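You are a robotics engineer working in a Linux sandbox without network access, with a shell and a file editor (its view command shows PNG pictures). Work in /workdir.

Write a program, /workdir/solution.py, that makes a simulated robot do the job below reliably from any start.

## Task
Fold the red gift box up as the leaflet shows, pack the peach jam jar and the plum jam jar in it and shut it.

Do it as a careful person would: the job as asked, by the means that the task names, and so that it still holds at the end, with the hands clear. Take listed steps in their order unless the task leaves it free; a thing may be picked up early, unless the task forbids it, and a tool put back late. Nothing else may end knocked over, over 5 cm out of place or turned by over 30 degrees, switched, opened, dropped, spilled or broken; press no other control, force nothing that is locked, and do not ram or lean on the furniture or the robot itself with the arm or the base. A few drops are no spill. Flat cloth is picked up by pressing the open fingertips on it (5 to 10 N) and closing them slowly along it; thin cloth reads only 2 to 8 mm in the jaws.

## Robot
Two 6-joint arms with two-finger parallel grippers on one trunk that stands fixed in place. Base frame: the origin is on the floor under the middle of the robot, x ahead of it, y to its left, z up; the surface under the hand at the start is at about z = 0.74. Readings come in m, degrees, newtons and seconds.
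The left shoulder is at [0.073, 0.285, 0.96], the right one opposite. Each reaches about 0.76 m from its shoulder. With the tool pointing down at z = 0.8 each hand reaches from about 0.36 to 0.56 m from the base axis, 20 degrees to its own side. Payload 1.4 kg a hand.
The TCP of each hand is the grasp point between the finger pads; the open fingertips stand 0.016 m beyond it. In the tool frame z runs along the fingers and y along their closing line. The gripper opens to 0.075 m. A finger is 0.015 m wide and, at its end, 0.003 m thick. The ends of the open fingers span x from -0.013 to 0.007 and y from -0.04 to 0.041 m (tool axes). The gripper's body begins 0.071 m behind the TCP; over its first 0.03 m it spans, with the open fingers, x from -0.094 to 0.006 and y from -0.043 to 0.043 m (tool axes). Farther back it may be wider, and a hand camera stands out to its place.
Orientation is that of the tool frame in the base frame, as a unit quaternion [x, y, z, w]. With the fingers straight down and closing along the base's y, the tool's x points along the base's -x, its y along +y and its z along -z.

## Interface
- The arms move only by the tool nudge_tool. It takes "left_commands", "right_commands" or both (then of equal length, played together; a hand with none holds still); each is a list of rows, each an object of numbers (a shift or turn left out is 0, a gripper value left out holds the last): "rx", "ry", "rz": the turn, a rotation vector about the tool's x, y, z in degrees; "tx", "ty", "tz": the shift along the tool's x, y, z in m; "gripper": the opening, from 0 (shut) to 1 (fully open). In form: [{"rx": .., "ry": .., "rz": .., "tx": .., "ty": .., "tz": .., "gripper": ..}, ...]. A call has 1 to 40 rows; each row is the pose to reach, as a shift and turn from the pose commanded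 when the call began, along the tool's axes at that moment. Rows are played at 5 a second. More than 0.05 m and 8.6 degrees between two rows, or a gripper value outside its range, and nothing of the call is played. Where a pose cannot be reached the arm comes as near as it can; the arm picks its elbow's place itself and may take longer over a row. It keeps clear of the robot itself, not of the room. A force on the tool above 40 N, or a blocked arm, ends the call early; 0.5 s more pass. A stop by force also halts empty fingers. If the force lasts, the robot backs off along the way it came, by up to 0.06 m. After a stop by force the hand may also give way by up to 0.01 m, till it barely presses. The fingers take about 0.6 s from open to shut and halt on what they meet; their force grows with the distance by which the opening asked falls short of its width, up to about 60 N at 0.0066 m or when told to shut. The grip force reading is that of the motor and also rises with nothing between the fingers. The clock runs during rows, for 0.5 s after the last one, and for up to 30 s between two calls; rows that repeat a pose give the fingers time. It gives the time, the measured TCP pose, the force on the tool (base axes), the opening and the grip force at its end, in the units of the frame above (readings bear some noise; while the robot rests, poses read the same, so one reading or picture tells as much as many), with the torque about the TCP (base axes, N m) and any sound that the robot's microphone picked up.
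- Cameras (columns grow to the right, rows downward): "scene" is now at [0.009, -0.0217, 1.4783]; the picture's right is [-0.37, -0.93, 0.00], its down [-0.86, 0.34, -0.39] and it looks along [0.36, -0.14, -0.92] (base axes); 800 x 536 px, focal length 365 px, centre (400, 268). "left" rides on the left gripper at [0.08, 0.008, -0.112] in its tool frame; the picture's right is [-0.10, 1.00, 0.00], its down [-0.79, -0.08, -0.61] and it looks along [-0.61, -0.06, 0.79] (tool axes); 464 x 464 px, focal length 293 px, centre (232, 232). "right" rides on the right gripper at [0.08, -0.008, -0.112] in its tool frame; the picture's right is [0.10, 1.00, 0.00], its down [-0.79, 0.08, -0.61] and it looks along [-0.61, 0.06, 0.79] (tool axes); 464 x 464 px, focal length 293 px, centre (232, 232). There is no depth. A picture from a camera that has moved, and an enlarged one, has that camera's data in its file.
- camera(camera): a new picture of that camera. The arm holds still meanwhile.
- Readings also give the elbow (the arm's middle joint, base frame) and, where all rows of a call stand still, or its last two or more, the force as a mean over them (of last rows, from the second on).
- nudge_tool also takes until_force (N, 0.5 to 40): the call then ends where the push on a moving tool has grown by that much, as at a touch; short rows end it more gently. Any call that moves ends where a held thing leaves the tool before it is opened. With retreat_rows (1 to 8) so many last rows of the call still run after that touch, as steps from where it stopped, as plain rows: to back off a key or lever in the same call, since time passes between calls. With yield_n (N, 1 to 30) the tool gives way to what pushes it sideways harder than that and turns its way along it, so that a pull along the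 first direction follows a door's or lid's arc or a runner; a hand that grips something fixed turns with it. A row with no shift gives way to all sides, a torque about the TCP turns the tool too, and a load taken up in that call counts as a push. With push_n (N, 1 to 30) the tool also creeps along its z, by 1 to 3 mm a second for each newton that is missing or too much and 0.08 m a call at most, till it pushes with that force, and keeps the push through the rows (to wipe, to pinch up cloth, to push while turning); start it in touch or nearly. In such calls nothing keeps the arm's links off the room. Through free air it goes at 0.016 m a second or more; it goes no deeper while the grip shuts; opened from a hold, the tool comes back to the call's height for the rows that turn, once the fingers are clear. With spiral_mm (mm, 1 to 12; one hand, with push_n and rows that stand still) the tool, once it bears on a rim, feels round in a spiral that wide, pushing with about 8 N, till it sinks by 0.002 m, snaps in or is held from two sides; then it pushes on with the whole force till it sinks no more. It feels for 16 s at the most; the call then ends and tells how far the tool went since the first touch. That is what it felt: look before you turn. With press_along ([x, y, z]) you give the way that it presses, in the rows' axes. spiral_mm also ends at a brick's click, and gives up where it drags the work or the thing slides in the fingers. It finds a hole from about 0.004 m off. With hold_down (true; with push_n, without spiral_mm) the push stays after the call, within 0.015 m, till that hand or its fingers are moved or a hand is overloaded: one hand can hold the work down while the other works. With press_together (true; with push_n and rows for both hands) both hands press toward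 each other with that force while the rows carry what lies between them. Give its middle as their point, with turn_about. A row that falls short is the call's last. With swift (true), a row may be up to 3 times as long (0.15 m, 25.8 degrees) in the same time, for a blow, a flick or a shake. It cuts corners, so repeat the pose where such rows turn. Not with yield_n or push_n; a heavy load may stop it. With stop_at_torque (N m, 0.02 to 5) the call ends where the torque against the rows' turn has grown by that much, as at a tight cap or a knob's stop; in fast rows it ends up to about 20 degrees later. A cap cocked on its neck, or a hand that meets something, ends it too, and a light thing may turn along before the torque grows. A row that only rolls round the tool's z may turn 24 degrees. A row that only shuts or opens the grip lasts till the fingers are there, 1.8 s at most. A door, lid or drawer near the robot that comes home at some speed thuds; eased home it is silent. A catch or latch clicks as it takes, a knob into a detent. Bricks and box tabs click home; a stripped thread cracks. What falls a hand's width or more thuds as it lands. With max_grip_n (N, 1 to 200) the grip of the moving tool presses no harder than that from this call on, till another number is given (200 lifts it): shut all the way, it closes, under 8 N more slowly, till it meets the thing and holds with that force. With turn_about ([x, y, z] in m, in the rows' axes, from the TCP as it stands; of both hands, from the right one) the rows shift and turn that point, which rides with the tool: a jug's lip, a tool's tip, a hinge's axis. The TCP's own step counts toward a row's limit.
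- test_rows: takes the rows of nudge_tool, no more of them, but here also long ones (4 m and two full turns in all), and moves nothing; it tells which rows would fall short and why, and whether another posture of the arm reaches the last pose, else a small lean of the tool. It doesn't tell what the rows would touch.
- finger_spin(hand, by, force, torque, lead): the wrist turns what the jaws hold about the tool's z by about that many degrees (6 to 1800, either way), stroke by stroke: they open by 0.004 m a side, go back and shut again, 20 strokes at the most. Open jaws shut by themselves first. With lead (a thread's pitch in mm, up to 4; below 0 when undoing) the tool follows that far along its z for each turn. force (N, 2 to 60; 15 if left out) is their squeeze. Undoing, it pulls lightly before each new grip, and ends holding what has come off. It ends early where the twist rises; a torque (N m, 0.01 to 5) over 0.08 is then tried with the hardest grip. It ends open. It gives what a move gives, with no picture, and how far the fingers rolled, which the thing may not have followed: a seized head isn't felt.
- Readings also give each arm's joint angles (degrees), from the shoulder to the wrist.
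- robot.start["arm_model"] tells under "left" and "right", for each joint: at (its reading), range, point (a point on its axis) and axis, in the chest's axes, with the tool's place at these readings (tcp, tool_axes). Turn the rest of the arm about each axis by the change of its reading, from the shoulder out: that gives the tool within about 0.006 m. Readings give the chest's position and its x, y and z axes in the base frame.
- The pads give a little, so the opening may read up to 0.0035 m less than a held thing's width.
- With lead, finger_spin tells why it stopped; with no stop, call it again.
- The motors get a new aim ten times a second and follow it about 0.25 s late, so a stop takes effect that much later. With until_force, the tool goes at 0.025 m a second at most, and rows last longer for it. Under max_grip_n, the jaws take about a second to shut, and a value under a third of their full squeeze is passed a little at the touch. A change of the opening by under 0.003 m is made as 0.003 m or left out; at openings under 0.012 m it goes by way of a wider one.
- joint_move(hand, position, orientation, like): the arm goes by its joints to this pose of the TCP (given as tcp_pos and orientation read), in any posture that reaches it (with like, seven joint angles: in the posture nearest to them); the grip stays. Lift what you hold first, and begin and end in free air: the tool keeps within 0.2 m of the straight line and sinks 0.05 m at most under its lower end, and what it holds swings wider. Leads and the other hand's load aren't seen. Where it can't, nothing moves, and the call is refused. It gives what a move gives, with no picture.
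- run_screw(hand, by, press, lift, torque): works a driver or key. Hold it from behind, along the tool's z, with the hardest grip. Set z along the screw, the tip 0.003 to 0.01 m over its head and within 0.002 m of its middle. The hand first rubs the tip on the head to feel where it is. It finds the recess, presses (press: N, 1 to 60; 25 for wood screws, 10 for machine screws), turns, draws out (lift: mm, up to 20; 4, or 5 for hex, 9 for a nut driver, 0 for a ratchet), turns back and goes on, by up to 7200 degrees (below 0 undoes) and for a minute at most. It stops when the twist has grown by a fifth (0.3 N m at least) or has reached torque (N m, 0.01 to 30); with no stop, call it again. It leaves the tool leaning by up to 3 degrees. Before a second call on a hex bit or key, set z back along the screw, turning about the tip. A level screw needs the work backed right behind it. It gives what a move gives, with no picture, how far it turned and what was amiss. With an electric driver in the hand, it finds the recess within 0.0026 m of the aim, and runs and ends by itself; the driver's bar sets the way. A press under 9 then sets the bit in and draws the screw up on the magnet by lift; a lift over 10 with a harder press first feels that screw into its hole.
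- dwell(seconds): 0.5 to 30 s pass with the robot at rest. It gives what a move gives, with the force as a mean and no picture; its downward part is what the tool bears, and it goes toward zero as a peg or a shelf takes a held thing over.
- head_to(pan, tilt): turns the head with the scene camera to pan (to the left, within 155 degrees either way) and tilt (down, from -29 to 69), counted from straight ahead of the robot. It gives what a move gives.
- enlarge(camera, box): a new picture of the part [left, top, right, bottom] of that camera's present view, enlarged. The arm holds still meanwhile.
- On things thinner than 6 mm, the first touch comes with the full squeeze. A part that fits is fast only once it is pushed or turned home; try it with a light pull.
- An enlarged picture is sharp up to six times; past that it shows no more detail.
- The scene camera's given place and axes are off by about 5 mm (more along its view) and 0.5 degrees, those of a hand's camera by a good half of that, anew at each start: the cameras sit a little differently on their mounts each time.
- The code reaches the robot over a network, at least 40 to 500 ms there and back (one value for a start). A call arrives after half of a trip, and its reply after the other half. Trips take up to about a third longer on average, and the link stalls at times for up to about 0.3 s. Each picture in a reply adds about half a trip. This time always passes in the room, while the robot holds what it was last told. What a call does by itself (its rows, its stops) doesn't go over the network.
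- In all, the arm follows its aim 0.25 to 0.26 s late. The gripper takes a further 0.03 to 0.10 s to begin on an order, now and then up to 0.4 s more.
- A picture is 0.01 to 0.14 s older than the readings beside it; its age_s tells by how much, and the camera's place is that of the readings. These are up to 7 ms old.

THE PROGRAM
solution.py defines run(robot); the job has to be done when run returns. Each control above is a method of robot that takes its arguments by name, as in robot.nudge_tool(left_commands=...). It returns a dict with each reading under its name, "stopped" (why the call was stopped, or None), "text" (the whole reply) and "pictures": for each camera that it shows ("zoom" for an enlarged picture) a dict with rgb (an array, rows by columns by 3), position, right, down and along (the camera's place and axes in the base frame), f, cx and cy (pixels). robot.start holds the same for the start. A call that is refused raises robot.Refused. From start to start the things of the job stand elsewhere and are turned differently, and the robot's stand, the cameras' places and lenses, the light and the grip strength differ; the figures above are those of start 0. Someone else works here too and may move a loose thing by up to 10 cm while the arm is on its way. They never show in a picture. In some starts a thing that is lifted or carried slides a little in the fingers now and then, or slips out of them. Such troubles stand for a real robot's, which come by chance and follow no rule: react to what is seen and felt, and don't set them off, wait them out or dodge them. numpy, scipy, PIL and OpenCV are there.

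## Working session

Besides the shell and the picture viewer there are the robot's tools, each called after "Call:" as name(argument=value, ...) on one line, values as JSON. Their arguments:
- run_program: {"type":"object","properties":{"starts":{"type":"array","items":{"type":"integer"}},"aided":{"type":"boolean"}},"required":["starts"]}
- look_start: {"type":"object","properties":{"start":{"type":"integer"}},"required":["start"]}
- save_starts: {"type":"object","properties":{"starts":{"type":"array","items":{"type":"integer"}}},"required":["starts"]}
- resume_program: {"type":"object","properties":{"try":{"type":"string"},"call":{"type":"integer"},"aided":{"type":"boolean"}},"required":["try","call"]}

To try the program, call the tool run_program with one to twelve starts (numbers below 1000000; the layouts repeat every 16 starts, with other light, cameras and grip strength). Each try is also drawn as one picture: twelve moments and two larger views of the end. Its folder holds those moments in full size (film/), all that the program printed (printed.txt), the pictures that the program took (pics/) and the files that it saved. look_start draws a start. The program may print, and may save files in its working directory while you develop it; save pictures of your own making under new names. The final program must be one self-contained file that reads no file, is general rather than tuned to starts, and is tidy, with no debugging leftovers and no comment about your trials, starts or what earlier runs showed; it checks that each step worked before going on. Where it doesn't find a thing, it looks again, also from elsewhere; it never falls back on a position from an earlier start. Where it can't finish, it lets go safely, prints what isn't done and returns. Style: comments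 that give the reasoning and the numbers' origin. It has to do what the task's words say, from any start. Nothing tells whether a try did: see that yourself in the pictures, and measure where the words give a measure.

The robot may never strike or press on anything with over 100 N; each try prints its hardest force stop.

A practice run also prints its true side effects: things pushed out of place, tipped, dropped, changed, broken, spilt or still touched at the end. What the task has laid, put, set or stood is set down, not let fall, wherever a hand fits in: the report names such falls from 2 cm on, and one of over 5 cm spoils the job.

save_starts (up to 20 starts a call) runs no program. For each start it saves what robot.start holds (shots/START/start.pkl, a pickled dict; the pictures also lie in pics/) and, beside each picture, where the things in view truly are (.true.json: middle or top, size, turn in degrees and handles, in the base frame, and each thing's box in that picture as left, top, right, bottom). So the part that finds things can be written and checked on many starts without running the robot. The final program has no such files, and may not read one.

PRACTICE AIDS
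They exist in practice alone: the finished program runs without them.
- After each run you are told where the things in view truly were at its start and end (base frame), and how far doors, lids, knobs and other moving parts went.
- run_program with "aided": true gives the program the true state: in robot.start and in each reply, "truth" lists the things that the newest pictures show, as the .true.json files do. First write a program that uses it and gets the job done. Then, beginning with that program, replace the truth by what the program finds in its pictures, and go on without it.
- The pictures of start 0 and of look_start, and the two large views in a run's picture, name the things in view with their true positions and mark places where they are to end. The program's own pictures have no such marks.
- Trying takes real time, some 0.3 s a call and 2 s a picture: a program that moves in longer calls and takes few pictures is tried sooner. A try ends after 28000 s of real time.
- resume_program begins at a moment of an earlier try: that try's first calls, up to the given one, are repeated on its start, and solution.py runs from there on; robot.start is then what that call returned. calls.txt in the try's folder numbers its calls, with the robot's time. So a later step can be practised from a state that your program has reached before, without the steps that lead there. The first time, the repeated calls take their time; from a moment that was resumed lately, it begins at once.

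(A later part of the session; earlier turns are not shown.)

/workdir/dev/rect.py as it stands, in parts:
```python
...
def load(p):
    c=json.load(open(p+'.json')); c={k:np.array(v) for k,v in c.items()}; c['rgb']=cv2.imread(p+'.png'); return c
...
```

```bash
cd /workdir && cat dev/lib2.py
```

```text
import numpy as np, pickle, time
from scipy.spatial.transform import Rotation as Rot
np.set_printoptions(precision=1, suppress=True, linewidth=200)
X,Y,Z=np.eye(3)
def turn(axis,deg):
    a=np.asarray(axis,float); c,s=np.cos(np.radians(deg)),np.sin(np.radians(deg))
    return c*np.eye(3)+s*np.array([[0,-a[2],a[1]],[a[2],0,-a[0]],[-a[1],a[0],0]])+(1-c)*np.outer(a,a)
def unit(v): v=np.array(v,float); return v/np.linalg.norm(v)
def logR(R): return np.degrees(Rot.from_matrix(R).as_rotvec())
def expR(w): return Rot.from_rotvec(np.radians(w)).as_matrix()
def sind(a): return np.sin(np.radians(a))
def cosd(a): return np.cos(np.radians(a))
def frame(z,x=None,y=None):
    z=unit(z)
    if x is not None: x=unit(x-z*(z@x)); y=np.cross(z,x)
    else: y=unit(y-z*(z@y)); x=np.cross(y,z)
    return np.c_[x,y,z]
DOWN=np.diag([-1.,1,-1]); TIP=16.
SIDE={'left':-1,'right':1}; OTHER={'left':'right','right':'left'}
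FLANGE=np.array([[0,0,1.],[0,1,0],[-1,0,0]]); WRIST_TO_TIP=np.array([44,0,166.4+TIP])
LO=np.array([-148,-88,2,-88,2,-118.]); HI=np.array([173,118,175,88,178,118.])
KP=np.array([80,80,80,10,10,10.])
def chain(hand,q):
    s=SIDE[hand]; P=[];A=[]; p=np.array([60,-300*s,960.]); R=np.eye(3)
    for a,(ax,q0,nxt) in zip(q,((s*Z,0,(20,0,0)),(Y,0,(0,0,264)),(Y,-90,(245,0,60)),(Y,0,(73.9,0,0)),(-s*Z,-90,(0,0,0)),(s*X,0,(0,0,0)))):
        P.append(p); A.append(R@ax); R=R@turn(ax,a+q0); p=p+R@nxt
    R=R@FLANGE
    return p+R@WRIST_TO_TIP,R,np.array(P),np.array(A)
def ik(hand,p,R):
    s=SIDE[hand]; W=p-R@WRIST_TO_TIP-np.array([60,-300*s,960.])
    az=np.arctan2(W[1],W[0]); c,n=np.cos(az),np.sin(az)
    M=np.array([[c,n,0],[-n,c,0],[0,0,1]])@R@FLANGE.T
    psi=np.arcsin(np.clip(M[1,0],-1,1)); phi=np.arctan2(-M[2,0],M[0,0]); rho=np.arctan2(-M[1,2],M[1,1])
    r=np.hypot(W[0],W[1])-20-73.9*np.cos(phi); h=W[2]+73.9*np.sin(phi); d=np.hypot(r,h)
    a,b=264,np.hypot(245,60)
    if d>a+b-2: return None
    q2=np.pi/2-np.arctan2(h,r)-np.arccos(np.clip((a*a+d*d-b*b)/(2*a*d),-1,1))
    q4=np.pi-np.arccos(np.clip((a*a+b*b-d*d)/(2*a*b),-1,1))+np.arctan2(60,245)
    return np.degrees([s*az,q2,q4,phi-q2-q4+np.pi/2,np.pi/2-s*psi,s*rho])
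def margin(hand,p,R):
    q=ik(hand,p,R)
    return -99 if q is None else min((q-LO).min(),(HI-q).min())
def weight_torque(p,R,P,A):
    com=np.array([(P[1]+P[2])/2,(P[2]+P[3])/2,(P[3]+P[4])/2,P[4],P[4]+R[:,2]*60]); m=np.array([1.2,.9,.4,.35,.7])
    return np.array([np.cross((m[max(j-1,0):,None]*(com[max(j-1,0):]-P[j])).sum(0),-9.81*Z)@A[j] for j in range(6)])/1000
HAND=np.array([(0,0,-8,8),(-12,0,-28,20),(-25,0,-52,34),(-69,24,-84,30),(-69,-24,-84,30),(-19,24,-84,30),(-19,-24,-84,30),(-44,0,-115,34),(-44,0,-145,38),(10,0,-128,12),(45,0,-132,12),(90,0,-135,24)])
def balls(hand,w):
    p,R,P,A=chain(hand,ik(hand,w.p,w.R)); f=np.linspace(0,1,6)[:,None]
    c=np.vstack([p+HAND[:,:3]@R.T,P[4],P[3]+(P[2]-P[3])*f,P[2]+(P[1]-P[2])*f[1:],P[4]+np.cross(P[4]-P[3],A[3])*.96])
    return c,np.r_[HAND[:,3],52,52,48,45,45,55,65,55,45,45,45,45,38]
def clearance(l,r):
    (a,ra),(b,rb)=balls('left',l),balls('right',r)
    return (np.linalg.norm(a[:,None]-b,axis=2)-ra[:,None]-rb).min()
FLEX=np.array([.05,.05,.12,.7,.3,0])
CAL={2:{'right':[-.8,-.35,-.2,1.1,-.29,2.1],'left':[.54,-.6,-.1,-.3,2.03,2.33]},13:{'right':[-.33,-.2,-.7,.75,.75,.58],'left':[.3,-2.3,2,-3.63,-.33,-1.53]}}
LOG=open('log.txt','w')
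def log(*a): print(*a,file=LOG); LOG.flush()
REC=[]; DRY=False; T0=time.time()
class Unfit(Exception): pass
REHEARSE=False
class Pose:
    def __init__(s,p,R,g=0,F=(0,0,0),at=(0,0,0)): s.p,s.R,s.g,s.F,s.at=np.array(p,float),R,g,np.array(F,float),np.array(at,float)
    def but(s,dp=0,g=None,F=None): return Pose(s.p+dp,s.R,s.g if g is None else g,s.F if F is None else F,s.at)
    def towards(s,o,f): return Pose(s.p+(o.p-s.p)*f,s.R@expR(logR(s.R.T@o.R)*f),s.g+(o.g-s.g)*f,s.F+(o.F-s.F)*f,s.at+(o.at-s.at)*f)
class Arm:
    def __init__(s,st,name,cal):
        s.name=name; s.dq=np.array(cal); s.read(st); s.sync(); s.aim.g=s.width
    def error(s,q,F=np.zeros(3),at=np.zeros(3)):
        p,R,P,A=chain(s.name,q); push=(np.cross(A,p+R@at-P)@F)/1000
        return s.dq+FLEX*(weight_torque(p,R,P,A)-push),push
    def read(s,st):
        n=s.name; R=Rot.from_quat(st[n+'_orientation']).as_matrix(); p=np.array(st[n+'_tcp_pos'])*1000+R[:,2]*TIP
        s.raw=(p,R); s.q=ik(n,p,R); s.F=np.array(st[n+'_wrist_force']); s.M=np.array(st[n+'_wrist_torque']); s.width=st[n+'_grip_width']*1000
        s.p,s.R=chain(n,s.q+s.error(s.q,*((s.aim.F,s.aim.at) if hasattr(s,'aim') else ()))[0])[:2]
    def sync(s):
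        s.cmd=s.raw; s.aim=Pose(s.p,s.R,s.aim.g if hasattr(s,'aim') else 0)
    def command(s,w):
        q=ik(s.name,w.p,w.R)
        if q is None: raise Unfit(f'out of reach {s.name} {w.p}')
        e,push=s.error(q,w.F,w.at); q=q-e+np.degrees(push/KP)
        if REHEARSE and np.abs(np.degrees(push/KP)).max()>10.8: raise Unfit(f'wrist load {s.name} {w.p} {w.F}')
        return chain(s.name,q)[:2]
    def rows(s,wps,step,deg):
        out=[]; a=s.aim; c=s.cmd
        for w in wps:
            c1=s.command(w); step,deg=(50,15) if REHEARSE else (step,deg); n=int(max(1,np.ceil(np.linalg.norm(c1[0]-c[0])/step),np.ceil(np.linalg.norm(logR(c[1].T@c1[1]))/deg)))
            for i in range(1,n+1): m=a.towards(w,i/n); out.append((m,s.command(m)))
            a,c=w,c1
        return out
    def enc(s,rows):
        o=[]; p0,R0=s.cmd
        for w,(p,R) in rows:
            t=R0.T@(p-R[:,2]*TIP-p0+R0[:,2]*TIP)/1000; r=logR(R0.T@R)
            o.append(dict(zip(('tx','ty','tz','rx','ry','rz','gripper'),map(float,(*t,*r,np.clip(w.g/75,0,1))))))
        return o
    def swing(s,w,frm=None):
        a=frm or s.aim; q0=ik(s.name,a.p,a.R); q1=ik(s.name,w.p,w.R); n=int(np.abs(q1-q0).max()/4)+1
        return [Pose(*chain(s.name,q0+(q1-q0)*i/n)[:2],w.g) for i in range(1,n+1)]
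PARK={'left':Pose([270,470,955],turn(Z,20)@DOWN),'right':Pose([270,-470,955],turn(Z,-20)@DOWN)}
SHORT={'right front ear':'fearR','left front ear':'fearL','right back ear':'bearR','left back ear':'bearL','front wall':'front','back wall':'back','lid':'lid','tuck flap':'tuck','tuck':'tuck',
  'right outer wall':'outerR','left outer wall':'outerL','right wall top':'topR','left wall top':'topL','right inner wall':'innerR','left inner wall':'innerL','right lid wing':'wingR','left lid wing':'wingL'}
class Bot:
    def __init__(s,robot,start=2):
        import os; start=int(os.getcwd().split('start')[-1]) if 'start' in os.getcwd() else 13 if any(t['name']=='peach jam jar' and t['centre'][0]<.44 for t in robot.start.get('truth',[])) else start; log('cal',start,os.getcwd())
        s.r=robot; s.a={n:Arm(robot.start,n,CAL[start][n]) for n in ('left','right')}; s.last=robot.start; s.T={}; s.ang={}; s.up(robot.start)
        s.scene=robot.start['pictures'].get('scene')
    def up(s,r):
        s.fresh=set()
        for t in r.get('truth',[]):
            k=t['name'].replace('red gift box ',''); s.T[k]=t
            if 'now' in t: k=SHORT.get(k,k); s.ang[k]=t['now']; s.fresh.add(k)
    def box(s):
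        b=s.T['red gift box']; h=s.T.get('back wall'); s.Rb=turn(Z,b['yaw']); s.cb=np.array(b['centre'])*1000; s.cb[2]=740
        s.U,s.V=s.Rb[:,0],s.Rb[:,1]; s.cb[:2]+=0
    def B(s,u,v,z): return s.cb+s.Rb@np.array([u,v,z])
    def move(s,step=20,deg=6,left=None,right=None,**kw):
        R={n:s.a[n].rows(w,step,deg) for n,w in (('left',left),('right',right)) if w}
        N=max(len(v) for v in R.values())
        for i in range(N):
            C={n:Pose(*(R[n][min(i,len(R[n])-1)][1] if n in R else s.a[n].cmd)) for n in SIDE}
            W={n:R[n][min(i,len(R[n])-1)][0] if n in R else s.a[n].aim for n in SIDE}
            for n in R:
                if margin(n,C[n].p,C[n].R)<(4 if REHEARSE else 0): raise Unfit(f'margin {n} {ik(n,C[n].p,C[n].R)} {s.Rb.T@(W[n].p-s.cb)}')
                c,r=balls(n,C[n]); k=np.r_[0:14,-1]
                if (np.hypot(np.maximum(c[k,0]-158,0),np.maximum(c[k,2]-888,0))-.8*r[k]).min()<(0 if REHEARSE else -10): raise Unfit(f'body {n} {W[n].p} {c[k][(np.hypot(np.maximum(c[k,0]-158,0),np.maximum(c[k,2]-888,0))-.8*r[k]).argmin()]} {C[n].p}')
            gap=min(clearance(W['left'],W['right']),clearance(C['left'],C['right']))
            if gap<(0 if REHEARSE else -12): raise Unfit(f'arms would meet {gap:.0f}')
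        if DRY:
            for n in R: a=s.a[n]; a.aim,a.cmd=R[n][-1]; a.p,a.R=a.aim.p.copy(),a.aim.R
            return s.last
        for n in R: R[n]+=[R[n][-1]]*(N-len(R[n]))
        for i in range(0,N,40):
            r=s.r.nudge_tool(**{n+'_commands':s.a[n].enc(v[i:i+40]) for n,v in R.items()},**kw)
            s.last=r; s.up(r)
            for n,v in R.items(): s.a[n].aim,s.a[n].cmd=v[i:i+40][-1]
            for n,a in s.a.items(): a.read(r)
            for n in R: a=s.a[n]; REC.append((n,ik(n,*a.cmd),a.q,a.F,a.M,a.aim.F))
            extra=[l for l in r['text'].split('\n') if not l.startswith(('left_','right_','chest','head','t:','left joints','right joints','stops so far'))]
            if extra: log('  TEXT',extra)
            if 'out of reach' in r['text']: raise RuntimeError('fell short')
            if r['stopped']:
                if 'until_force' not in kw: raise RuntimeError('stopped')
                for n in R: s.a[n].sync()
                break
        return r
    def fit(s,fn,options):
        global DRY,REHEARSE
        for o in options:
            saved={n:dict(a.__dict__) for n,a in s.a.items()}; was=DRY,REHEARSE; DRY=REHEARSE=True
            try: fn(*o); why=None
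            except Unfit as e: why=e
            if was[1] and not why: return
            DRY,REHEARSE=was
            for n,a in s.a.items(): a.__dict__.update(saved[n])
            if not why: log('FIT',o); return fn(*o)
            if DRY and not REHEARSE: log('   no',o,why)
        raise Unfit(f'nothing fits: {why}')
    def go(s,n,w,**k): return s.move(**{n:w},**k)
    def angles(s): return ' '.join(f'{k}={s.ang[k]:.0f}' for k in sorted(s.fresh) if abs(s.ang[k])>.6)
    def show(s,n,tag=''):
        if DRY: return
        a=s.a[n]; b=s.T['red gift box']; L=s.Rb.T
        log(tag,n[0],'t%.0f/%.0f'%(s.last['t'],time.time()-T0),'tip',L@(a.p-s.cb),'err',L@(a.p-a.aim.p),'F',L@a.F,'w%.0f'%a.width,'|',s.angles(),'| box',(L@(np.array(b['centre'])*1000-s.cb))[:2].round(0),b['yaw'],b['tilt'])
    def look(s,cam='scene'):
        if REHEARSE: return
        r=s.r.camera(camera=cam); s.up(r)
        if cam=='scene': s.scene=r['pictures']['scene']
        return r['pictures'][cam]
    def zoom(s,P,half):
        if REHEARSE: return
        c=s.scene; d=np.array(P)/1000-c['position']; z=d@c['along']
        x=d@c['right']/z*c['f']+c['cx']; y=d@c['down']/z*c['f']+c['cy']; h=half/1000/z*c['f']
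        r=s.r.enlarge(camera='scene',box=[int(max(0,x-h*1.49)),int(max(0,y-h)),int(min(800,x+h*1.49)),int(min(536,y+h))]); s.up(r)
        return r['pictures']['zoom']
    def park(s,*names):
        names=[n for n in names or SIDE if np.linalg.norm(s.a[n].aim.p-PARK[n].p)>1]
        if not names: return
        s.move(**{n:s.a[n].swing(PARK[n]) for n in names},step=45,deg=8)
    def resync(s,n):
        a=s.a[n]; p,R=a.cmd
        if DRY: return
        q=ik(n,p,R); r=s.r.joint_move(hand=n,position=((p-R[:,2]*TIP)/1000).tolist(),orientation=Rot.from_matrix(R).as_quat().tolist(),like=[*q[:2],0,*q[2:]])
        s.last=r; a.read(r); log('resync',n,a.p-a.aim.p,r['t'])
    def begin(s):
        s.park(); s.resync('left'); s.resync('right'); s.r.head_to(pan=0,tilt=60); s.look(); s.box()
    def reach(s,n,w,high=80):
        a=s.a[n]; up=a.aim.but(Z*max(0,740+high-a.aim.p[2]),F=(0,0,0)); top=w.but(Z*max(0,740+high-w.p[2]))
        s.go(n,[up,top,w],step=40,deg=8)
    def touch(s,n,w,F=1.5):
        """w: pose with the tip on the surface"""
        a=s.a[n]; s.go(n,[w.but(Z*5)],step=5); s.go(n,[w.but(-Z*2,F=-Z*F)],step=2); s.show(n,'touch')
        return a.p[2]
    def hold(s,n,u,v,R,F=10,g=0):
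        w=Pose(s.B(u,v,3),R,g); s.reach(n,w.but(Z*15)); z=s.touch(n,w); w.p=s.a[n].p.copy()
        s.go(n,[w.but(F=-Z*F)],step=6); s.show(n,'hold')
def feasible(b,n,W):
    if min(margin(n,w.p,w.R) for w in W)<6: return False
    if DRY: return True
    return 'every row' in b.r.test_rows(**{n+'_commands':b.a[n].enc([(w,b.a[n].command(w)) for w in W])})['text']

def brace(b,n,u,v,F=10,lean=32,g=40,az=40):
    out=turn(Z,-az*SIDE[n])@(-Y*SIDE[n]); R=turn(np.cross(Z,out),lean)@frame(-Z,x=out)
    w=Pose(b.B(u,v,3+5.5*sind(lean)),R,g); b.reach(n,w.but(Z*25),90); b.go(n,[w.but(Z*5),w.but(-Z*1,F=-Z*2),w.but(F=-Z*F)],step=6); b.show(n,'brace')
def off(b,n,up=90):
    a=b.a[n]; b.go(n,[a.aim.but(F=(0,0,0)),a.aim.but(Z*20,F=(0,0,0)),a.aim.but(Z*up,F=(0,0,0))],step=25)

def hand(b,lean=0,pitch=0,roll=0):
    """lean toward +u, pitch toward the robot, roll of the camera toward +u"""
    return turn(b.V,lean)@turn(b.U,pitch)@turn(Z,roll)@frame(-Z,x=-b.V)
def lift(b,n,E,o,high,R0,C=9,lean=6,bend=1e9):
    """E: edge point on the table, o: outward"""
    m=OTHER[n]; a=b.a[n]; h=b.a[m].aim; R=turn(np.cross(o,Z),-lean)@R0; low=5.5*abs(R[2,0])+3*abs(R[2,1])
    def at(gap,z,c=0,down=0): return Pose(E+o*(3+gap)+Z*(low+z),R,0,-o*c-Z*down)
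    def both(W,**k): b.move(**{n:W,m:[h.but(F=h.F-o*(w.F@o)*.4) for w in W]},step=50,deg=8.5,**k)
    b.reach(n,at(7,20),75); b.go(n,[at(7,4),at(7,-1,0,1.5),at(7,-1,0,1.5)],step=5)
    z0=np.clip(a.p[2]-at(0,0).p[2],-3,5); b.show(n,'table')
    both([at(0,z0,c,2) for c in np.linspace(1,C,8)]+[at(0,z0,C,1)]+[at(-z*z/2/bend,z0+z,C) for z in np.arange(0,high+1,2.5)]); b.show(n,'lifted')
    both([at(0,z0+high,c) for c in np.linspace(C,0,4)]+[at(12,z0+high)])
def flatten(b,n,H,o,r,th0,pitch=12):
    ax=np.cross(o,Z); a=b.a[n]; R0=frame(-Z,x=-b.V)
    def at(th,lean=30,deep=0,gap=0,down=0):
        R=turn(ax,-lean)@turn(b.U,pitch)@R0; f=turn(ax,-lean)@-Z; fn=np.cross(ax,f)
        e=o*cosd(th)+Z*sind(th); nrm=np.cross(ax,e); E=H+e*r-nrm*1.5
        p=E+f*deep+fn*(3+deep*.1+gap) if th<90-lean else E-e*deep-nrm*(gap+3*abs(nrm@fn))
        p=p-f*1.1; p[2]=max(p[2],741.5)
        return Pose(p,R,0,-Z*down)
    w=at(th0,30,14,14); b.reach(n,w.but(Z*25),90)
    b.go(n,[w,at(th0,30,14)]+[at(th,30,16) for th in np.arange(th0+10,171,10)]+[at(174,30,14,down=6)]*2,step=10); b.show(n,'flat')
    b.go(n,[at(th,30,14,4) for th in np.arange(170,69,-20)]); b.go(n,[a.aim.but(Z*60)],step=30); b.show(n,'rest')
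def on_ear(b,n,k,th,a0,h0,pitch,g=0,up=0,F=0):
    H=b.B(89*SIDE[n],56.5*k,1.5); e=k*b.V*cosd(th)+Z*sind(th); m=-k*b.V*sind(th)+Z*cosd(th); R=hand(b,0,pitch)
    return Pose(H+e*a0+m*h0-R[:,2]*up,R,g,-Z*F)
def crank(b,n,k,th0,th1,p0,a0=40,h0=32,shift=0,handover=False):
    b.reach(n,on_ear(b,n,k,th0,a0,h0,p0,28,42),85)
    b.go(n,[on_ear(b,n,k,th0,a0,h0,p0,28)],step=12); b.go(n,[on_ear(b,n,k,th0,a0,h0,p0)]*3,max_grip_n=50); b.show(n,'pinched %.1f'%(0 if DRY else b.last[n+'_grip_force']))
    if handover: b.go(n,[b.a[n].aim.but(F=-Z*3)]); unpinch(b,OTHER[n]); b.go(OTHER[n],[b.a[OTHER[n]].aim.but(-Y*SIDE[OTHER[n]]*60+Z*30)],step=30)
    b.go(n,[on_ear(b,n,k,th0+(th1-th0)*f,a0,h0,p0+k*(th1-th0)*f,F=6).but(shift*f) for f in np.linspace(0,1,12)]); b.show(n,f'cranked {th1:.0f}')
def unpinch(b,*hands,g=26,back=60):
    b.move(**{n:[b.a[n].aim.but(F=b.a[n].aim.F*.5)] for n in hands}); b.move(**{n:[b.a[n].aim.but(g=g,F=(0,0,0))]*2+[b.a[n].aim.but(-b.a[n].aim.R[:,2]*back,g,(0,0,0))] for n in hands},max_grip_n=200)
def pin(b,n,tilt,F,share,up=0,w=68):
    s=SIDE[n]; R=hand(b,12*s,tilt,90*s); y=R[:,1]*np.sign(R[:,1]@b.V)
    return Pose(b.B(89.5*s,-w/2-1.5,66+up)+y*(w/2+1.5),R,w,-Z*F,-R.T@y*w/2*share)
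BRACES=[(32,40),(32,10),(20,10),(20,-10),(10,0)]
def ear(b,k,s,C=9):
    name=('bear' if k>0 else 'fear')+'LR'[s>0]; n,m=('right','left') if s>0 else ('left','right')
    def work(lean,az):
        brace(b,m,-30*s,85*k,16,lean,40,az); b.box()
        for i in range(3):
            b.fit(lambda p,r:lift(b,n,b.B(142*s,80*k,0),b.U*s,25,hand(b,0,p,r*s),C+i),[(p,r) for r in (0,20) for p in (0,8,-8,16,-16,24)]); b.box(); b.show(n,'after')
            if DRY or b.ang.get(name,9)>7: break
        b.fit(lambda p:flatten(b,n,b.B(90*s,85*k,1.5),b.U*s,52,b.ang.get(name,10),p),[(8,),(0,),(-8,),(16,),(-16,)]); off(b,m)
    b.fit(work,BRACES); b.park(); b.look(); b.box()
def flap(b,s,C=10):
    n,m=('right','left') if s>0 else ('left','right')
    def work(lean,az):
        brace(b,m,40*s,0,16,lean,40,az); b.box()
        for i in range(3):
            b.fit(lambda p:lift(b,n,b.B(233.6*s,0,0),b.U*s,60,hand(b,0,p),C,6,200),[(p,) for p in (0,8,16,-8,24)]); b.box(); b.show(n,'after')
            if DRY or b.ang['top'+'LR'[s>0]]+b.ang['inner'+'LR'[s>0]]>7: break
        off(b,n); off(b,m)
    b.fit(work,[(25,30)]+BRACES); b.park(); b.look(); b.box()
def trim(b,n,tol=1.,mask=(1,1,1)):
    a=b.a[n]; goal=a.aim.p.copy()
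    for i in range(3):
        e=(goal-a.p)*mask
        if np.linalg.norm(e)<tol: break
        b.go(n,[a.aim.but(e)],step=5)
    return a.aim.p-goal
def roll(b,n,pitch,v=-5):
    s=SIDE[n]; a=b.a[n]
    def tipB(u,z,lam,g,F=0):
        R=hand(b,lam*s,pitch); y=R[:,1]*np.sign(R[:,1]@b.U*s)
        return Pose(b.B(u*s,v,z)+y*(g/2+1.5),R,g,-Z*F)
    def on(al,be,lam,g,rho=48):
        t=al+be; return tipB(93.3+70*cosd(al)+rho*cosd(t)+3.5*sind(t),1.5+70*sind(al)+rho*sind(t)-3.5*cosd(t),lam,g)
    def tipA(z,lam,g,u=96): 
        return tipB(u-(g+1.5)*cosd(lam),z+(g+1.5)*sind(lam),lam,g)
    w=tipB(246,7,35,0); b.reach(n,w.but(Z*25),90); b.go(n,[w,tipB(215,7,35,0)],step=8); b.show(n,'under')
    for k,p in enumerate([(15,22,35,0),(30,30,35,0),(45,40,35,10),(55,55,30,35),(62,75,27,48),(70,90,25,48),(80,95,25,48),(90,92,25,48)]):
        b.go(n,[on(*p)],step=8); b.show(n,f'roll {p[:2]}')
    b.zoom(b.B(70*s,0,40),110)
    for p in [(55,12,48),(50,0,48),(35,0,48),(25,0,36),(20,0,22),(18,0,12),(18,0,0)]:
        b.go(n,[tipA(*p)]*2,step=8,max_grip_n=40); b.show(n,f'down {p} %.0f'%(0 if DRY else b.last[n+'_grip_force']))
    b.zoom(b.B(70*s,0,40),110)
    b.go(n,[tipA(18,0,30,105)]*2,max_grip_n=200); b.go(n,[a.aim.but(-a.aim.R[:,2]*80)]); b.show(n,'rolled')
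```

```bash
cd /workdir && cat dev/e10.py dev/e18.py dev/v.sh dev/mont.py; cat dev/model.py dev/cal.py dev/pnp.py; ls runs | tail -5; ls start0 start0/pics
```

```text
def run(robot):
    b=Bot(robot); b.begin(); U,V=b.U,b.V
    n,m,s='right','left',1
    b.hold(m,20*s,46,turn(V,-32*s)@frame(-Z,x=-V),16)
    b.look(); b.box(); H=b.B(20*s,-56.5,1.5); th0=b.ang['front'] if not DRY else 10
    def at(th,al,F=0,gap=0,deep=11,C=0):
        e=-V*cosd(th)+Z*sind(th); nrm=np.cross(-U,e); al=np.interp(th,(100,170),(al,0)); R=turn(U,al)@turn(V,lean*s)@frame(-Z,x=U*s)
        f=V*sind(al)-Z*cosd(al); fn=V*cosd(al)+Z*sind(al); E=H+e*68-nrm*1.5
        p=E+f*deep-fn*(4+gap) if al<90-th else E-e*deep-nrm*(gap+3*abs(nrm@fn))
        p[2]=max(p[2],741+5.5*abs(R[2,0])+3*abs(R[2,1]))
        return Pose(p,R,0,nrm*F-e*C)
    for al,lean in ((32,36),(29,30),(26,25),(20,25)):
        if feasible(b,n,[at(th0,al,0,16,4).but(Z*50),at(th0,al,0,16,4),at(40,al,2),at(70,al,2)]): break
    log('alpha',al,lean)
    w=at(th0,al,0,14,4); b.reach(n,w.but(Z*25),70); b.go(n,[w],step=5); b.show(n,'down')
    b.go(n,[at(th0,al,0,0,7)],step=3); b.show(n,'under')
    for a0,a1 in ((th0+3,35),(35,60),(60,90)):
        b.go(n,[at(th,al,2+th/50,C=max(0,3-th/20)) for th in np.arange(a0,a1+1,3)]); b.show(n,f'{a1}')
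    for th in range(100,171,10):
        if not DRY and b.ang['front']<60: return
        b.go(n,[at(th-5,al,5),at(th,al,5)]); b.show(n,f'arc {th}')
        if th in(120,150,170): b.zoom(b.B(0,-50,20),130)
    for F in (8,12): b.go(n,[at(170,al,F)]); b.show(n,f'F {F}')
    b.go(n,[at(th,al) for th in range(160,59,-8)]); b.show(n,'back')
    b.go(n,[b.a[n].aim.but(Z*60)]); b.look(); b.show(n,'rest')

def run(robot):
    b=Bot(robot); b.begin()
    for s in (1,-1): flap(b,s)
    def wall(k,n,goal,stages):
        th=0
        while th<89:
            sh=np.clip(np.array([goal,0,740])-b.cb,-40,40)*(1,.5,0) if not DRY else 0
            def st(p0,p1):
                crank(b,n,k,th,min(93,th+abs(p1-p0)),p0,shift=sh,handover=th>0); st.end=min(93,th+abs(p1-p0))
            b.fit(st,stages(th)); th=st.end; b.look(); b.box(); n=OTHER[n]
        return OTHER[n]
    n=wall(1,'right',380,lambda th:[(int(p),50) for p in np.arange(max(-16,th-44),48,4)])
    unpinch(b,n); b.park(); b.look(); b.box(); b.show(n,'back done')
    n=wall(-1,'left',395,lambda th:sorted([(p,q) for p in range(44,0,-7) for q in (-15,-8,0)],key=lambda o:-min(93-th,o[0]-o[1])))
    b.zoom(b.B(0,0,30),140)
    m=OTHER[n]; b.look(); b.box()
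    b.reach(m,pin(b,m,9,0,0,25),125); b.go(m,[pin(b,m,9,0,0,3),pin(b,m,9,2,1,-1),pin(b,m,9,14,1)],step=6); b.show(m,'pin A')
    unpinch(b,n); b.show(m,'pin A alone'); b.go(n,[b.a[n].aim.but(-Y*SIDE[n]*70)]); b.box()
    th=46 if DRY else b.ang['back']
    b.fit(lambda p:crank(b,n,1,th,94,p),[(p,) for p in (2,5,8,12)]); b.zoom(b.B(0,0,40),140)
    b.go(m,[pin(b,m,0,19,0)],deg=2); b.show(m,'pin both')
    unpinch(b,n); b.show(m,'pin alone'); b.zoom(b.B(0,0,40),140)
    for i in range(3): b.up(b.r.dwell(seconds=3)); b.show(m,'dwell')
#!/bin/bash
# usage: v.sh cols width : log + montage of the newest run
d=$(ls -d runs/* | sort | tail -1); echo $d; cut -c1-220 $d/log.txt; tail -5 $d/printed.txt
python3 dev/mont.py ${1:-4} ${2:-400} $(ls $d/pics/*.png | grep -v '/000_' | grep -v scene)
import sys, glob
from PIL import Image, ImageDraw
def mont(files,out,cols=2,w=800):
    ims=[Image.open(f).convert('RGB') for f in files]
    h=max(int(i.height*w/i.width) for i in ims)
    rows=(len(ims)+cols-1)//cols
    M=Image.new('RGB',(cols*w,rows*h))
    for k,(i,f) in enumerate(zip(ims,files)):
        i=i.resize((w,int(i.height*w/i.width)),Image.LANCZOS); ImageDraw.Draw(i).text((3,3),f.split('/')[-1],fill=(255,255,0))
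        M.paste(i,((k%cols)*w,(k//cols)*h))
    M.save(out)
if __name__=='__main__':
    mont(sys.argv[3:],'pics/m.png',int(sys.argv[1]),int(sys.argv[2]))
import numpy as np, cv2
from scipy.spatial.transform import Rotation as Rot
X,Y,Z=np.eye(3)
def turn(axis,deg): return Rot.from_rotvec(np.radians(deg)*np.asarray(axis,float)).as_matrix()
CARD=3.0
def mirrored(half): return half+[(-u,v) for u,v in half[::-1]]
def panel_table():
    ear=[(90,59.5),(138,59.5),(142,63.5),(142,106.5),(117.3,120.7),(90,122.3)]
    P=[('floor',None,(0,0),X,mirrored([(93.3,-56.5),(93.3,56.5)])),
       ('front','floor',(0,-56.5),-X,mirrored([(90,-56.5),(90,-124.4),(11,-124.4),(9.3,-119),(5.5,-115),(0.1,-113.3)])),
       ('back','floor',(0,56.5),X,mirrored([(90,56.5),(90,124.6)])),
       ('lid','back',(0,124.6),X,mirrored([(82.3,124.6),(82.3,234.3)])),
       ('tuck','lid',(0,234.3),X,mirrored([(77.2,234.3),(77.2,275),(75.9,282.4),(70.8,290),(63.9,294.8),(55.8,296.5)]))]
    for s,t in ((1,'R'),(-1,'L')):
        m=lambda pts,k=1:[(s*u,k*v) for u,v in pts]
        P+=[('fear'+t,'front',(90*s,0),-s*Y,m(ear,-1)),('bear'+t,'back',(90*s,0),-s*Y,m(ear)),
            ('outer'+t,'floor',(93.3*s,0),-s*Y,m([(93.3,-58.3),(161.3,-58.3),(161.3,58.3),(93.3,58.3)])),
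            ('top'+t,'outer'+t,(161.3*s,0),-s*Y,m([(161.3,-54),(168.1,-53.7),(168.1,53.7),(161.3,54)])),
            ('inner'+t,'top'+t,(168.1*s,0),-s*Y,m([(168.1,-53.7),(233.6,-50.6),(233.6,50.6),(168.1,53.7)])),
            ('wing'+t,'lid',(82*s,0),-s*Y,m([(82,127.2),(91,128.3),(100,131.5),(108.5,136.8),(121,147),(131.5,160),(140.6,173.2),(140.6,207.2),(82,228)]))]
    return P
PANELS=panel_table(); NAMES=[p[0] for p in PANELS]; IDX={n:i for i,n in enumerate(NAMES)}; NP=len(PANELS)
PARENT=[IDX.get(p[1]) for p in PANELS]
HINGE=np.array([(*p[2],CARD/2) for p in PANELS]); AXIS=np.array([p[3] for p in PANELS])
CARRIES=np.eye(NP,dtype=bool)
for i in range(1,NP): CARRIES[:,i]|=CARRIES[:,PARENT[i]]
SLOTS=[[(s*84.2,k*18),(s*88.6,k*18),(s*88.6,k*41),(s*84.2,k*41)] for s in (1,-1) for k in (1,-1)]
MAP0=np.array([250,140]); MAPS=2
def panel_map():
    M=np.full((450*MAPS,500*MAPS),255,np.uint8)
    for i,p in enumerate(PANELS): cv2.fillPoly(M,[np.round((np.array(p[4])+MAP0)*MAPS*8).astype(np.int32)],i,shift=3)
    return M
MAP=panel_map()
def which_panel(uv):
    ij=np.clip(np.round((uv+MAP0)*MAPS),0,[MAP.shape[1]-1,MAP.shape[0]-1]).astype(int)
    return MAP[ij[...,1],ij[...,0]]
def edge_samples(step=4):
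    S=[]
    for i,poly,hole in [(i,p[4],False) for i,p in enumerate(PANELS)]+[(0,s,True) for s in SLOTS]:
        poly=np.array(poly,float); nxt=np.roll(poly,-1,0)
        ccw=np.sign(np.sum(poly[:,0]*nxt[:,1]-poly[:,1]*nxt[:,0]))*(-1 if hole else 1)
        for a,b in zip(poly,nxt):
            L=np.linalg.norm(b-a)
            if L<4: continue
            t=(b-a)/L; n=ccw*np.array([t[1],-t[0]]); k=max(1,int(L/step))
            for f in (np.arange(k)+.5)/k:
                q=a+(b-a)*f; other=which_panel(q+n*.8)
                joined=not hole and other!=255 and other!=i and (PARENT[other]==i or PARENT[i]==other)
                S.append((i,*q,*t,*n,max(i,other) if joined else 0))
    S=np.array(S); z=np.zeros(len(S))
    return S[:,0].astype(int),np.c_[S[:,1:3],z+CARD/2],np.c_[S[:,3:5],z],np.c_[S[:,5:7],z],S[:,7].astype(int)
E_PANEL,E_POINT,E_ALONG,E_OUT,E_FOLD=edge_samples()
def frames(pose,ang):
    """pose=(x,y,yaw); returns R,t taking flat blank coordinates to the base frame"""
    R=np.zeros((NP,3,3)); t=np.zeros((NP,3)); R[0]=turn(Z,pose[2]); t[0]=(pose[0],pose[1],pose[3] if len(pose)>3 else 740)
    r=Rot.from_rotvec(AXIS*np.radians(ang)[:,None]).as_matrix()
    for i in range(1,NP):
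        j=PARENT[i]; R[i]=R[j]@r[i]; t[i]=t[j]+R[j]@(HINGE[i]-r[i]@HINGE[i])
    return R,t
def hits(R,t,eye,P):
    """for each panel and each ray eye->P: fraction of the ray at which it is hit, inf if not"""
    e=np.einsum('kji,kj->ki',R,eye-t); d=np.einsum('kji,nj->kni',R,P-eye)
    face=np.where(e[:,2]>CARD/2,CARD,0)
    with np.errstate(all='ignore'): f=(face-e[:,2])[:,None]/d[...,2]
    f=np.nan_to_num(f,nan=-1,posinf=-1,neginf=-1)
    uv=e[:,None,:2]+f[...,None]*d[...,:2]
    return np.where((which_panel(uv)==np.arange(NP)[:,None])&(f>0),f,np.inf)
class View:
    def __init__(s,pic):
        s.rgb=np.ascontiguousarray(pic['rgb']); s.f,s.c=pic['f'],np.array([pic['cx'],pic['cy']])-.5
        s.eye=np.array(pic['position'])*1000; s.R=Rot.from_matrix(np.c_[pic['right'],pic['down'],pic['along']]).as_matrix()
        g=cv2.GaussianBlur(s.rgb.astype('f4'),(0,0),.6)
        s.red=(g[...,0]-g[...,1])/(g[...,0]+g[...,1]+12); s.h,s.w=s.red.shape; s.g=g
    def project(s,P):
        q=(P-s.eye)@s.R; z=np.maximum(q[...,2:],1e-3)
        return q[...,:2]/z*s.f+s.c,q[...,2]
    def ray(s,px): return np.concatenate([(px-s.c)/s.f,np.ones(px.shape[:-1]+(1,))],-1)@s.R.T
    def sample(s,img,px): return cv2.remap(img,px[...,0].astype('f4'),px[...,1].astype('f4'),cv2.INTER_LINEAR,borderMode=cv2.BORDER_REPLICATE)
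def visible_edges(v,R,t):
    Rn=R[E_PANEL]; mid=np.einsum('nij,nj->ni',Rn,E_POINT)+t[E_PANEL]; nrm=Rn[:,:,2]
    out=np.einsum('nij,nj->ni',Rn,E_OUT); along=np.einsum('nij,nj->ni',Rn,E_ALONG)
    to=v.eye-mid; to/=np.linalg.norm(to,axis=1)[:,None]; facing=(to*nrm).sum(1)
    P=mid+nrm*np.sign(facing)[:,None]*CARD/2
    px,z=v.project(P); d=v.project(P+along)[0]-px; n=np.c_[d[:,1],-d[:,0]]/np.maximum(np.linalg.norm(d,axis=1),1e-9)[:,None]
    n*=np.sign(((v.project(P+out)[0]-px)*n).sum(1))[:,None]
    ok=(z>40)&(px>3).all(1)&(px[:,0]<v.w-4)&(px[:,1]<v.h-4)&(np.abs(facing)>.12)
    i=np.flatnonzero(ok)
    ok[i]=hits(R,t,v.eye,(P-out*1.)[i]).min(0)>1-2/z[i]
    i=np.flatnonzero(ok)
    bare=np.isinf(hits(R,t,v.eye,v.eye+v.ray(px[i]+n[i]*3)*z[i,None]).min(0))
    strip=((to*out).sum(1)*CARD*v.f/z>1.5)&(E_FOLD==0)
    ok[i]=bare|strip[i]
    return np.flatnonzero(ok),P[ok],px[ok],n[ok],z[ok]
def find_edges(v,px,n,reach):
    k=np.arange(-reach-2,reach+3); line=px[:,None]+n[:,None]*k[:,None]
    p=v.sample(v.red,line); drop=p[:,:-2]-p[:,2:]
    good=(drop[:,1:-1]>=drop[:,:-2])&(drop[:,1:-1]>drop[:,2:])&(drop[:,1:-1]>.07)&(p[:,:-4]>.27)
    out=v.sample(v.g,line)[:,4:]; 
    cost=np.where(good,np.abs(k[2:-2]),np.inf); j=cost.argmin(1); r=np.arange(len(j))
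    a,b,c=drop[r,j],drop[r,j+1],drop[r,j+2]
    return k[j+2]+np.clip(.5*(a-c)/np.minimum(a-2*b+c,-1e-6),-.5,.5),np.isfinite(cost[r,j])
def gradient(v,P,px,n,z):
    """px of edge motion along n per mm of point motion"""
    return (np.c_[n*v.f,-((px-v.c)*n).sum(1)]/z[:,None])@v.R.T
def draw(v,R,t,scale=1):
    im=cv2.resize(v.rgb,None,fx=scale,fy=scale,interpolation=cv2.INTER_CUBIC); i,P,px,n,z=visible_edges(v,R,t)
    d,ok=find_edges(v,px,n,3)
    for p,o in zip(px,ok): cv2.circle(im,tuple(np.round(((p+.5)*scale-.5)*16).astype(int).tolist()),16,(0,255,0) if o else (0,120,255),-1,shift=4)
    return im[...,::-1]
import sys,pickle; sys.path.insert(0,'dev')
import numpy as np
from scipy.spatial.transform import Rotation as Rot
np.set_printoptions(precision=2,suppress=True,linewidth=200)
SIDE={'left':-1,'right':1}
R0=np.array([[0,0,1.],[0,1,0],[-1,0,0]])
X,Y,Z=np.eye(3)
def T(a,d): return Rot.from_rotvec(np.radians(d)*a).as_matrix()
def chain(hand,q):
    """joint points, axes (for +q), tcp, R  (mm)"""
    s=SIDE[hand]; P=[];A=[]
    p=np.array([60,-300*s,960.]); R=np.eye(3)
    for ax,off,q0,nxt in ((s*Z,0,0,(20,0,0)),(Y,0,0,(0,0,264)),(Y,0,-90,(245,0,60)),(Y,0,0,(73.9,0,0)),(-s*Z,0,-90,(0,0,0)),(s*X,0,0,(0,0,0))):
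        P.append(p); A.append(R@ax); R=R@T(ax,q[len(P)-1]+q0); p=p+R@np.array(nxt,float)
    R=R@R0
    return np.array(P),np.array(A),p+R@[44,0,166.4],R
def grav(P,A,tcp,R):
    com=[P[1],(P[1]+P[2])/2,(P[2]+P[3])/2,(P[3]+P[4])/2,P[4],P[4]+R@[0,0,60]]; m=[0,1.2,.9,.4,.35,.7]
    return np.array([sum(np.cross(com[k]-P[j],[0,0,-9.81*m[k]])@A[j] for k in range(j,6))/1000 for j in range(6)])
if __name__=='__main__':
  D=pickle.load(open('dev/pnp.pkl','rb'))
  for st in D:
    for hand in ('right','left'):
        rows=[]
        for h,rd,pic,eye,Rc,H,piv,a,b,s in D[st]:
            if h!=hand: continue
            q=np.array(rd[h+'_joint angles'])[[0,1,3,4,5,6]]; P,A,tcp,R=chain(h,q)
            e0=np.array(pic['position'])*1000; Rc0=Rot.from_matrix(np.c_[pic['right'],pic['down'],pic['along']]).as_matrix()
            w=Rot.from_matrix(Rc@Rc0.T).as_rotvec(); d=eye-(piv+Rot.from_rotvec(w).apply(e0-piv))
            Jq=np.r_[np.cross(A,piv-P).T,A.T]*np.pi/180
            Jm=np.c_[np.r_[R,np.zeros((3,3))],np.r_[np.cross(R.T,piv-e0).T,R]*np.pi/180]
            g=grav(P,A,tcp,R)
            rows.append((np.r_[d,w],Jq,Jm,g,H,a/b,s,q,np.linalg.norm(tcp-np.array(rd[h+'_tcp_pos'])*1000)))
        for name in ('offs','offs+flex','offs+lash','all','all+gain'):
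            good=np.array([r[5]>.6 for r in rows]); 
            for it in range(3):
                Hs=0;gs=0;JJ=[]
                for k,(y,Jq,Jm,g,H,fr,s,q,_) in enumerate(rows):
                    J=[Jq,Jm,np.r_[np.eye(3),np.zeros((3,3))],np.r_[np.cross(Z,[0,0,0.]),Z][:,None]*np.pi/180]; pr=[1.5]*6+[2]*3+[.3]*3+[.5,.5,.2,.4]
                    if 'flex' in name or 'all' in name: J.append(Jq*g); pr+=[1,.2,.2,1,1,1]
                    if 'lash' in name or 'all' in name: J.append(Jq*np.tanh(g/.05)); pr+=[.4]*6
                    if 'gain' in name: J+=[Jq*np.sin(np.radians(q)),Jq*np.cos(np.radians(q))]; pr+=[.5]*12
                    J=np.hstack(J); JJ.append(J)
                    W=np.linalg.inv(np.linalg.inv(H)*4+np.diag([.5]*3+[.002]*3)**2)*good[k]
                    Hs=Hs+J.T@W@J; gs=gs+J.T@W@y
                x=np.linalg.solve(Hs+np.diag(1/np.array(pr)**2),gs)
                res=np.array([r[0]-J@x for r,J in zip(rows,JJ)]); res[:,3:]*=57.3
                good=(np.linalg.norm(res[:,:3],axis=1)<4)&np.array([r[5]>.5 for r in rows])
            print(st,hand,name,good.sum(),'rms',np.sqrt((res[good]**2).mean(0)),'dq',x[:6],'mount',x[6:12],'box',x[12:16],x[16:])
import sys,pickle; sys.path.insert(0,'dev')
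from model import *
np.set_printoptions(precision=1,suppress=True,linewidth=200)
def pnp(v,R,t,hand):
    eye0,R0=v.eye.copy(),v.R.copy(); x=np.zeros(6); pr=np.diag(1/np.array([8,8,8,.08,.08,.08])**2)
    piv=eye0+R0[:,2]*150
    for reach in (25,25,18,12,8,5,3,3,3):
        i,P,px,n,z=visible_edges(v,R,t)
        d,ok=find_edges(v,px,n,reach)
        if hand:
            o=v.sample(v.g,(px+n*(d+5)[:,None])[:,None])[:,0]; ok&=~((o[:,0]<1.15*o[:,2]+5)&(o[:,0]<120))
            ok&=px[:,1]<320
        g=gradient(v,P,px,n,z); J=-np.c_[g,np.cross(P-piv,g)]
        sg=max(.7,reach/4); w=ok/(1+(d/sg)**2)/sg**2
        H=J.T@(J*w[:,None])+pr; x=x+np.linalg.solve(H,J.T@(w*d)-pr@x)
        Q=Rot.from_rotvec(x[3:]).as_matrix(); v.R=Q@R0; v.eye=piv+Q@(eye0-piv)+x[:3]
    return x,ok.sum(),len(ok),np.median(d[ok]),np.std(d[ok]),H,piv
if __name__=='__main__':
  out={}
  for st in (2,13,10):
    D,T=pickle.load(open(f'runs/009_start{st}/data.pkl','rb')); b=T['red gift box']
    R,t=frames((b['centre'][0]*1000,b['centre'][1]*1000,b['yaw']),np.zeros(NP)); ims=[]; out[st]=[]
    for d in D:
        v=View(d[1]); hand=d[0] in('left','right'); x,a,bb,m,s,H,piv=pnp(v,R,t,hand)
        if st==2 and (not hand or d[0]=='right'): print(d[0],x[:3],np.degrees(x[3:]),a,bb,round(m,2),round(s,2),np.sqrt(np.diag(np.linalg.inv(H)))[:3], d[2][d[0]+'_joint angles'] if hand else '')
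        if hand: ims.append(draw(v,R,t)); out[st].append((d[0],d[2],d[1],v.eye,v.R,H,piv,a,bb,s))
    if st==2: cv2.imwrite('pics/m.png',np.vstack([np.hstack(ims[i*4:i*4+4]) for i in range(2)]))
  pickle.dump(out,open('dev/pnp.pkl','wb'))
036_start2
037_start13
037_start2
038_start2
039_start2
start0:
pics

start0/pics:
000_left.json
000_left.png
000_right.json
000_right.png
000_scene.json
000_scene.png
```

View /workdir/start0/pics/000_scene.png

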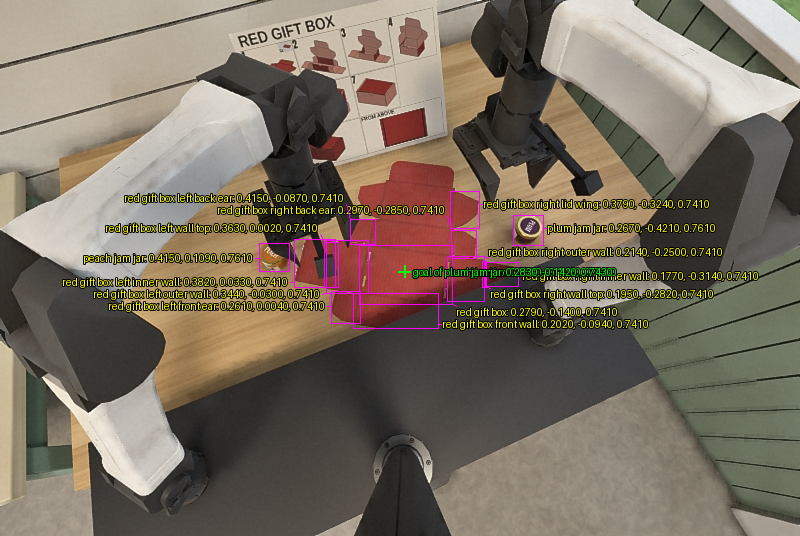

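```bash
cd /workdir && head -8 runs/039_start2/calls.txt | cut -c1-150; tail -2 runs/039_start2/calls.txt | cut -c1-150; python3 - <<'E'
import json,numpy as np
for s in range(16):
    T={t['name']:t for f in ('scene','left','right') for t in json.load(open(f'shots/{s}/pics/000_{f}.true.json'))['things']}
    print(s,[(k.split()[0],np.round(np.array(t['centre'][:2])*1000).tolist()) for k,t in T.items() if 'jar' in k or k=='red gift box'],T['red gift box']['yaw'])
print(T['red gift box'],T['red gift box back wall'],T['peach jam jar'],list(T))
E
```

```text
1 3.2 s nudge_tool
2 4.0 s joint_move
3 4.8 s joint_move
4 6.0 s head_to
5 6.1 s camera
6 11.1 s nudge_tool
7 17.2 s nudge_tool
8 20.4 s nudge_tool
145 344.3 s dwell
146 347.8 s dwell
0 [('red', [279.0, -140.0]), ('peach', [415.0, 109.0]), ('plum', [267.0, -421.0])] -121.0
1 [('red', [523.0, -170.0]), ('peach', [410.0, 271.0]), ('plum', [542.0, -447.0])] 17.0
2 [('red', [408.0, -59.0]), ('peach', [488.0, 273.0]), ('plum', [243.0, -339.0])] -94.0
3 [('red', [315.0, 26.0]), ('peach', [432.0, 442.0]), ('plum', [406.0, -322.0])] -61.0
4 [('red', [453.0, 66.0]), ('peach', [511.0, 417.0]), ('plum', [439.0, -266.0])] -12.0
5 [('red', [429.0, -60.0]), ('peach', [455.0, 321.0]), ('plum', [441.0, -363.0])] -59.0
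6 [('red', [369.0, 94.0]), ('peach', [314.0, 370.0]), ('plum', [344.0, -392.0])] -157.0
7 [('red', [398.0, -94.0]), ('peach', [338.0, 173.0]), ('plum', [260.0, -433.0])] 178.0
8 [('red', [434.0, 86.0]), ('peach', [303.0, 280.0]), ('plum', [407.0, -349.0])] 155.0
9 [('red', [267.0, 16.0]), ('peach', [463.0, 341.0]), ('plum', [272.0, -270.0])] -110.0
10 [('red', [473.0, 114.0]), ('peach', [351.0, 377.0]), ('plum', [421.0, -369.0])] 180.0
11 [('red', [411.0, 88.0]), ('peach', [526.0, 279.0]), ('plum', [279.0, -309.0])] -87.0
12 [('red', [420.0, -73.0]), ('peach', [351.0, 188.0]), ('plum', [456.0, -318.0])] -27.0
13 [('red', [393.0, 63.0]), ('peach', [379.0, 373.0]), ('plum', [475.0, -242.0])] -83.0
14 [('red', [374.0, 66.0]), ('peach', [348.0, 435.0]), ('plum', [409.0, -286.0])] 176.0
15 [('red', [385.0, -63.0]), ('peach', [396.0, 323.0]), ('plum', [282.0, -354.0])] -7.0
{'name': 'red gift box', 'centre': [0.385, -0.063, 0.741], 'size': [0.186, 0.113, 0.003], 'yaw': -7.0, 'tilt': 0, 'foot_top_z': [0.74, 0.743], 'box': [238, 81, 353, 216]} {'name': 'red gift box back wall', 'centre': [0.395, 0.027, 0.741], 'moves': 'turns', 'axis': [0.99, -0.12, 0.0], 'pivot': [0.391, -0.007, 0.741], 'now': -0.0, 'shut_open': [90.0, 0.0], 'box': [312, 99, 401, 220]} {'name': 'peach jam jar', 'centre': [0.396, 0.323, 0.761], 'size': [0.054, 0.054, 0.042], 'yaw': -144.0, 'tilt': 0, 'foot_top_z': [0.74, 0.782]} ['red gift box', 'peach jam jar', 'red gift box inside', 'plum jam jar', 'red gift box left back ear', 'red gift box left lid wing', 'red gift box left outer wall', 'red gift box left wall top', 'red gift box left front ear', 'red gift box left inner wall', 'red gift box back wall', 'red gift box front wall', 'red gift box lid', 'red gift box tuck flap', 'red gift box right front ear', 'red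 gift box right back ear']
```

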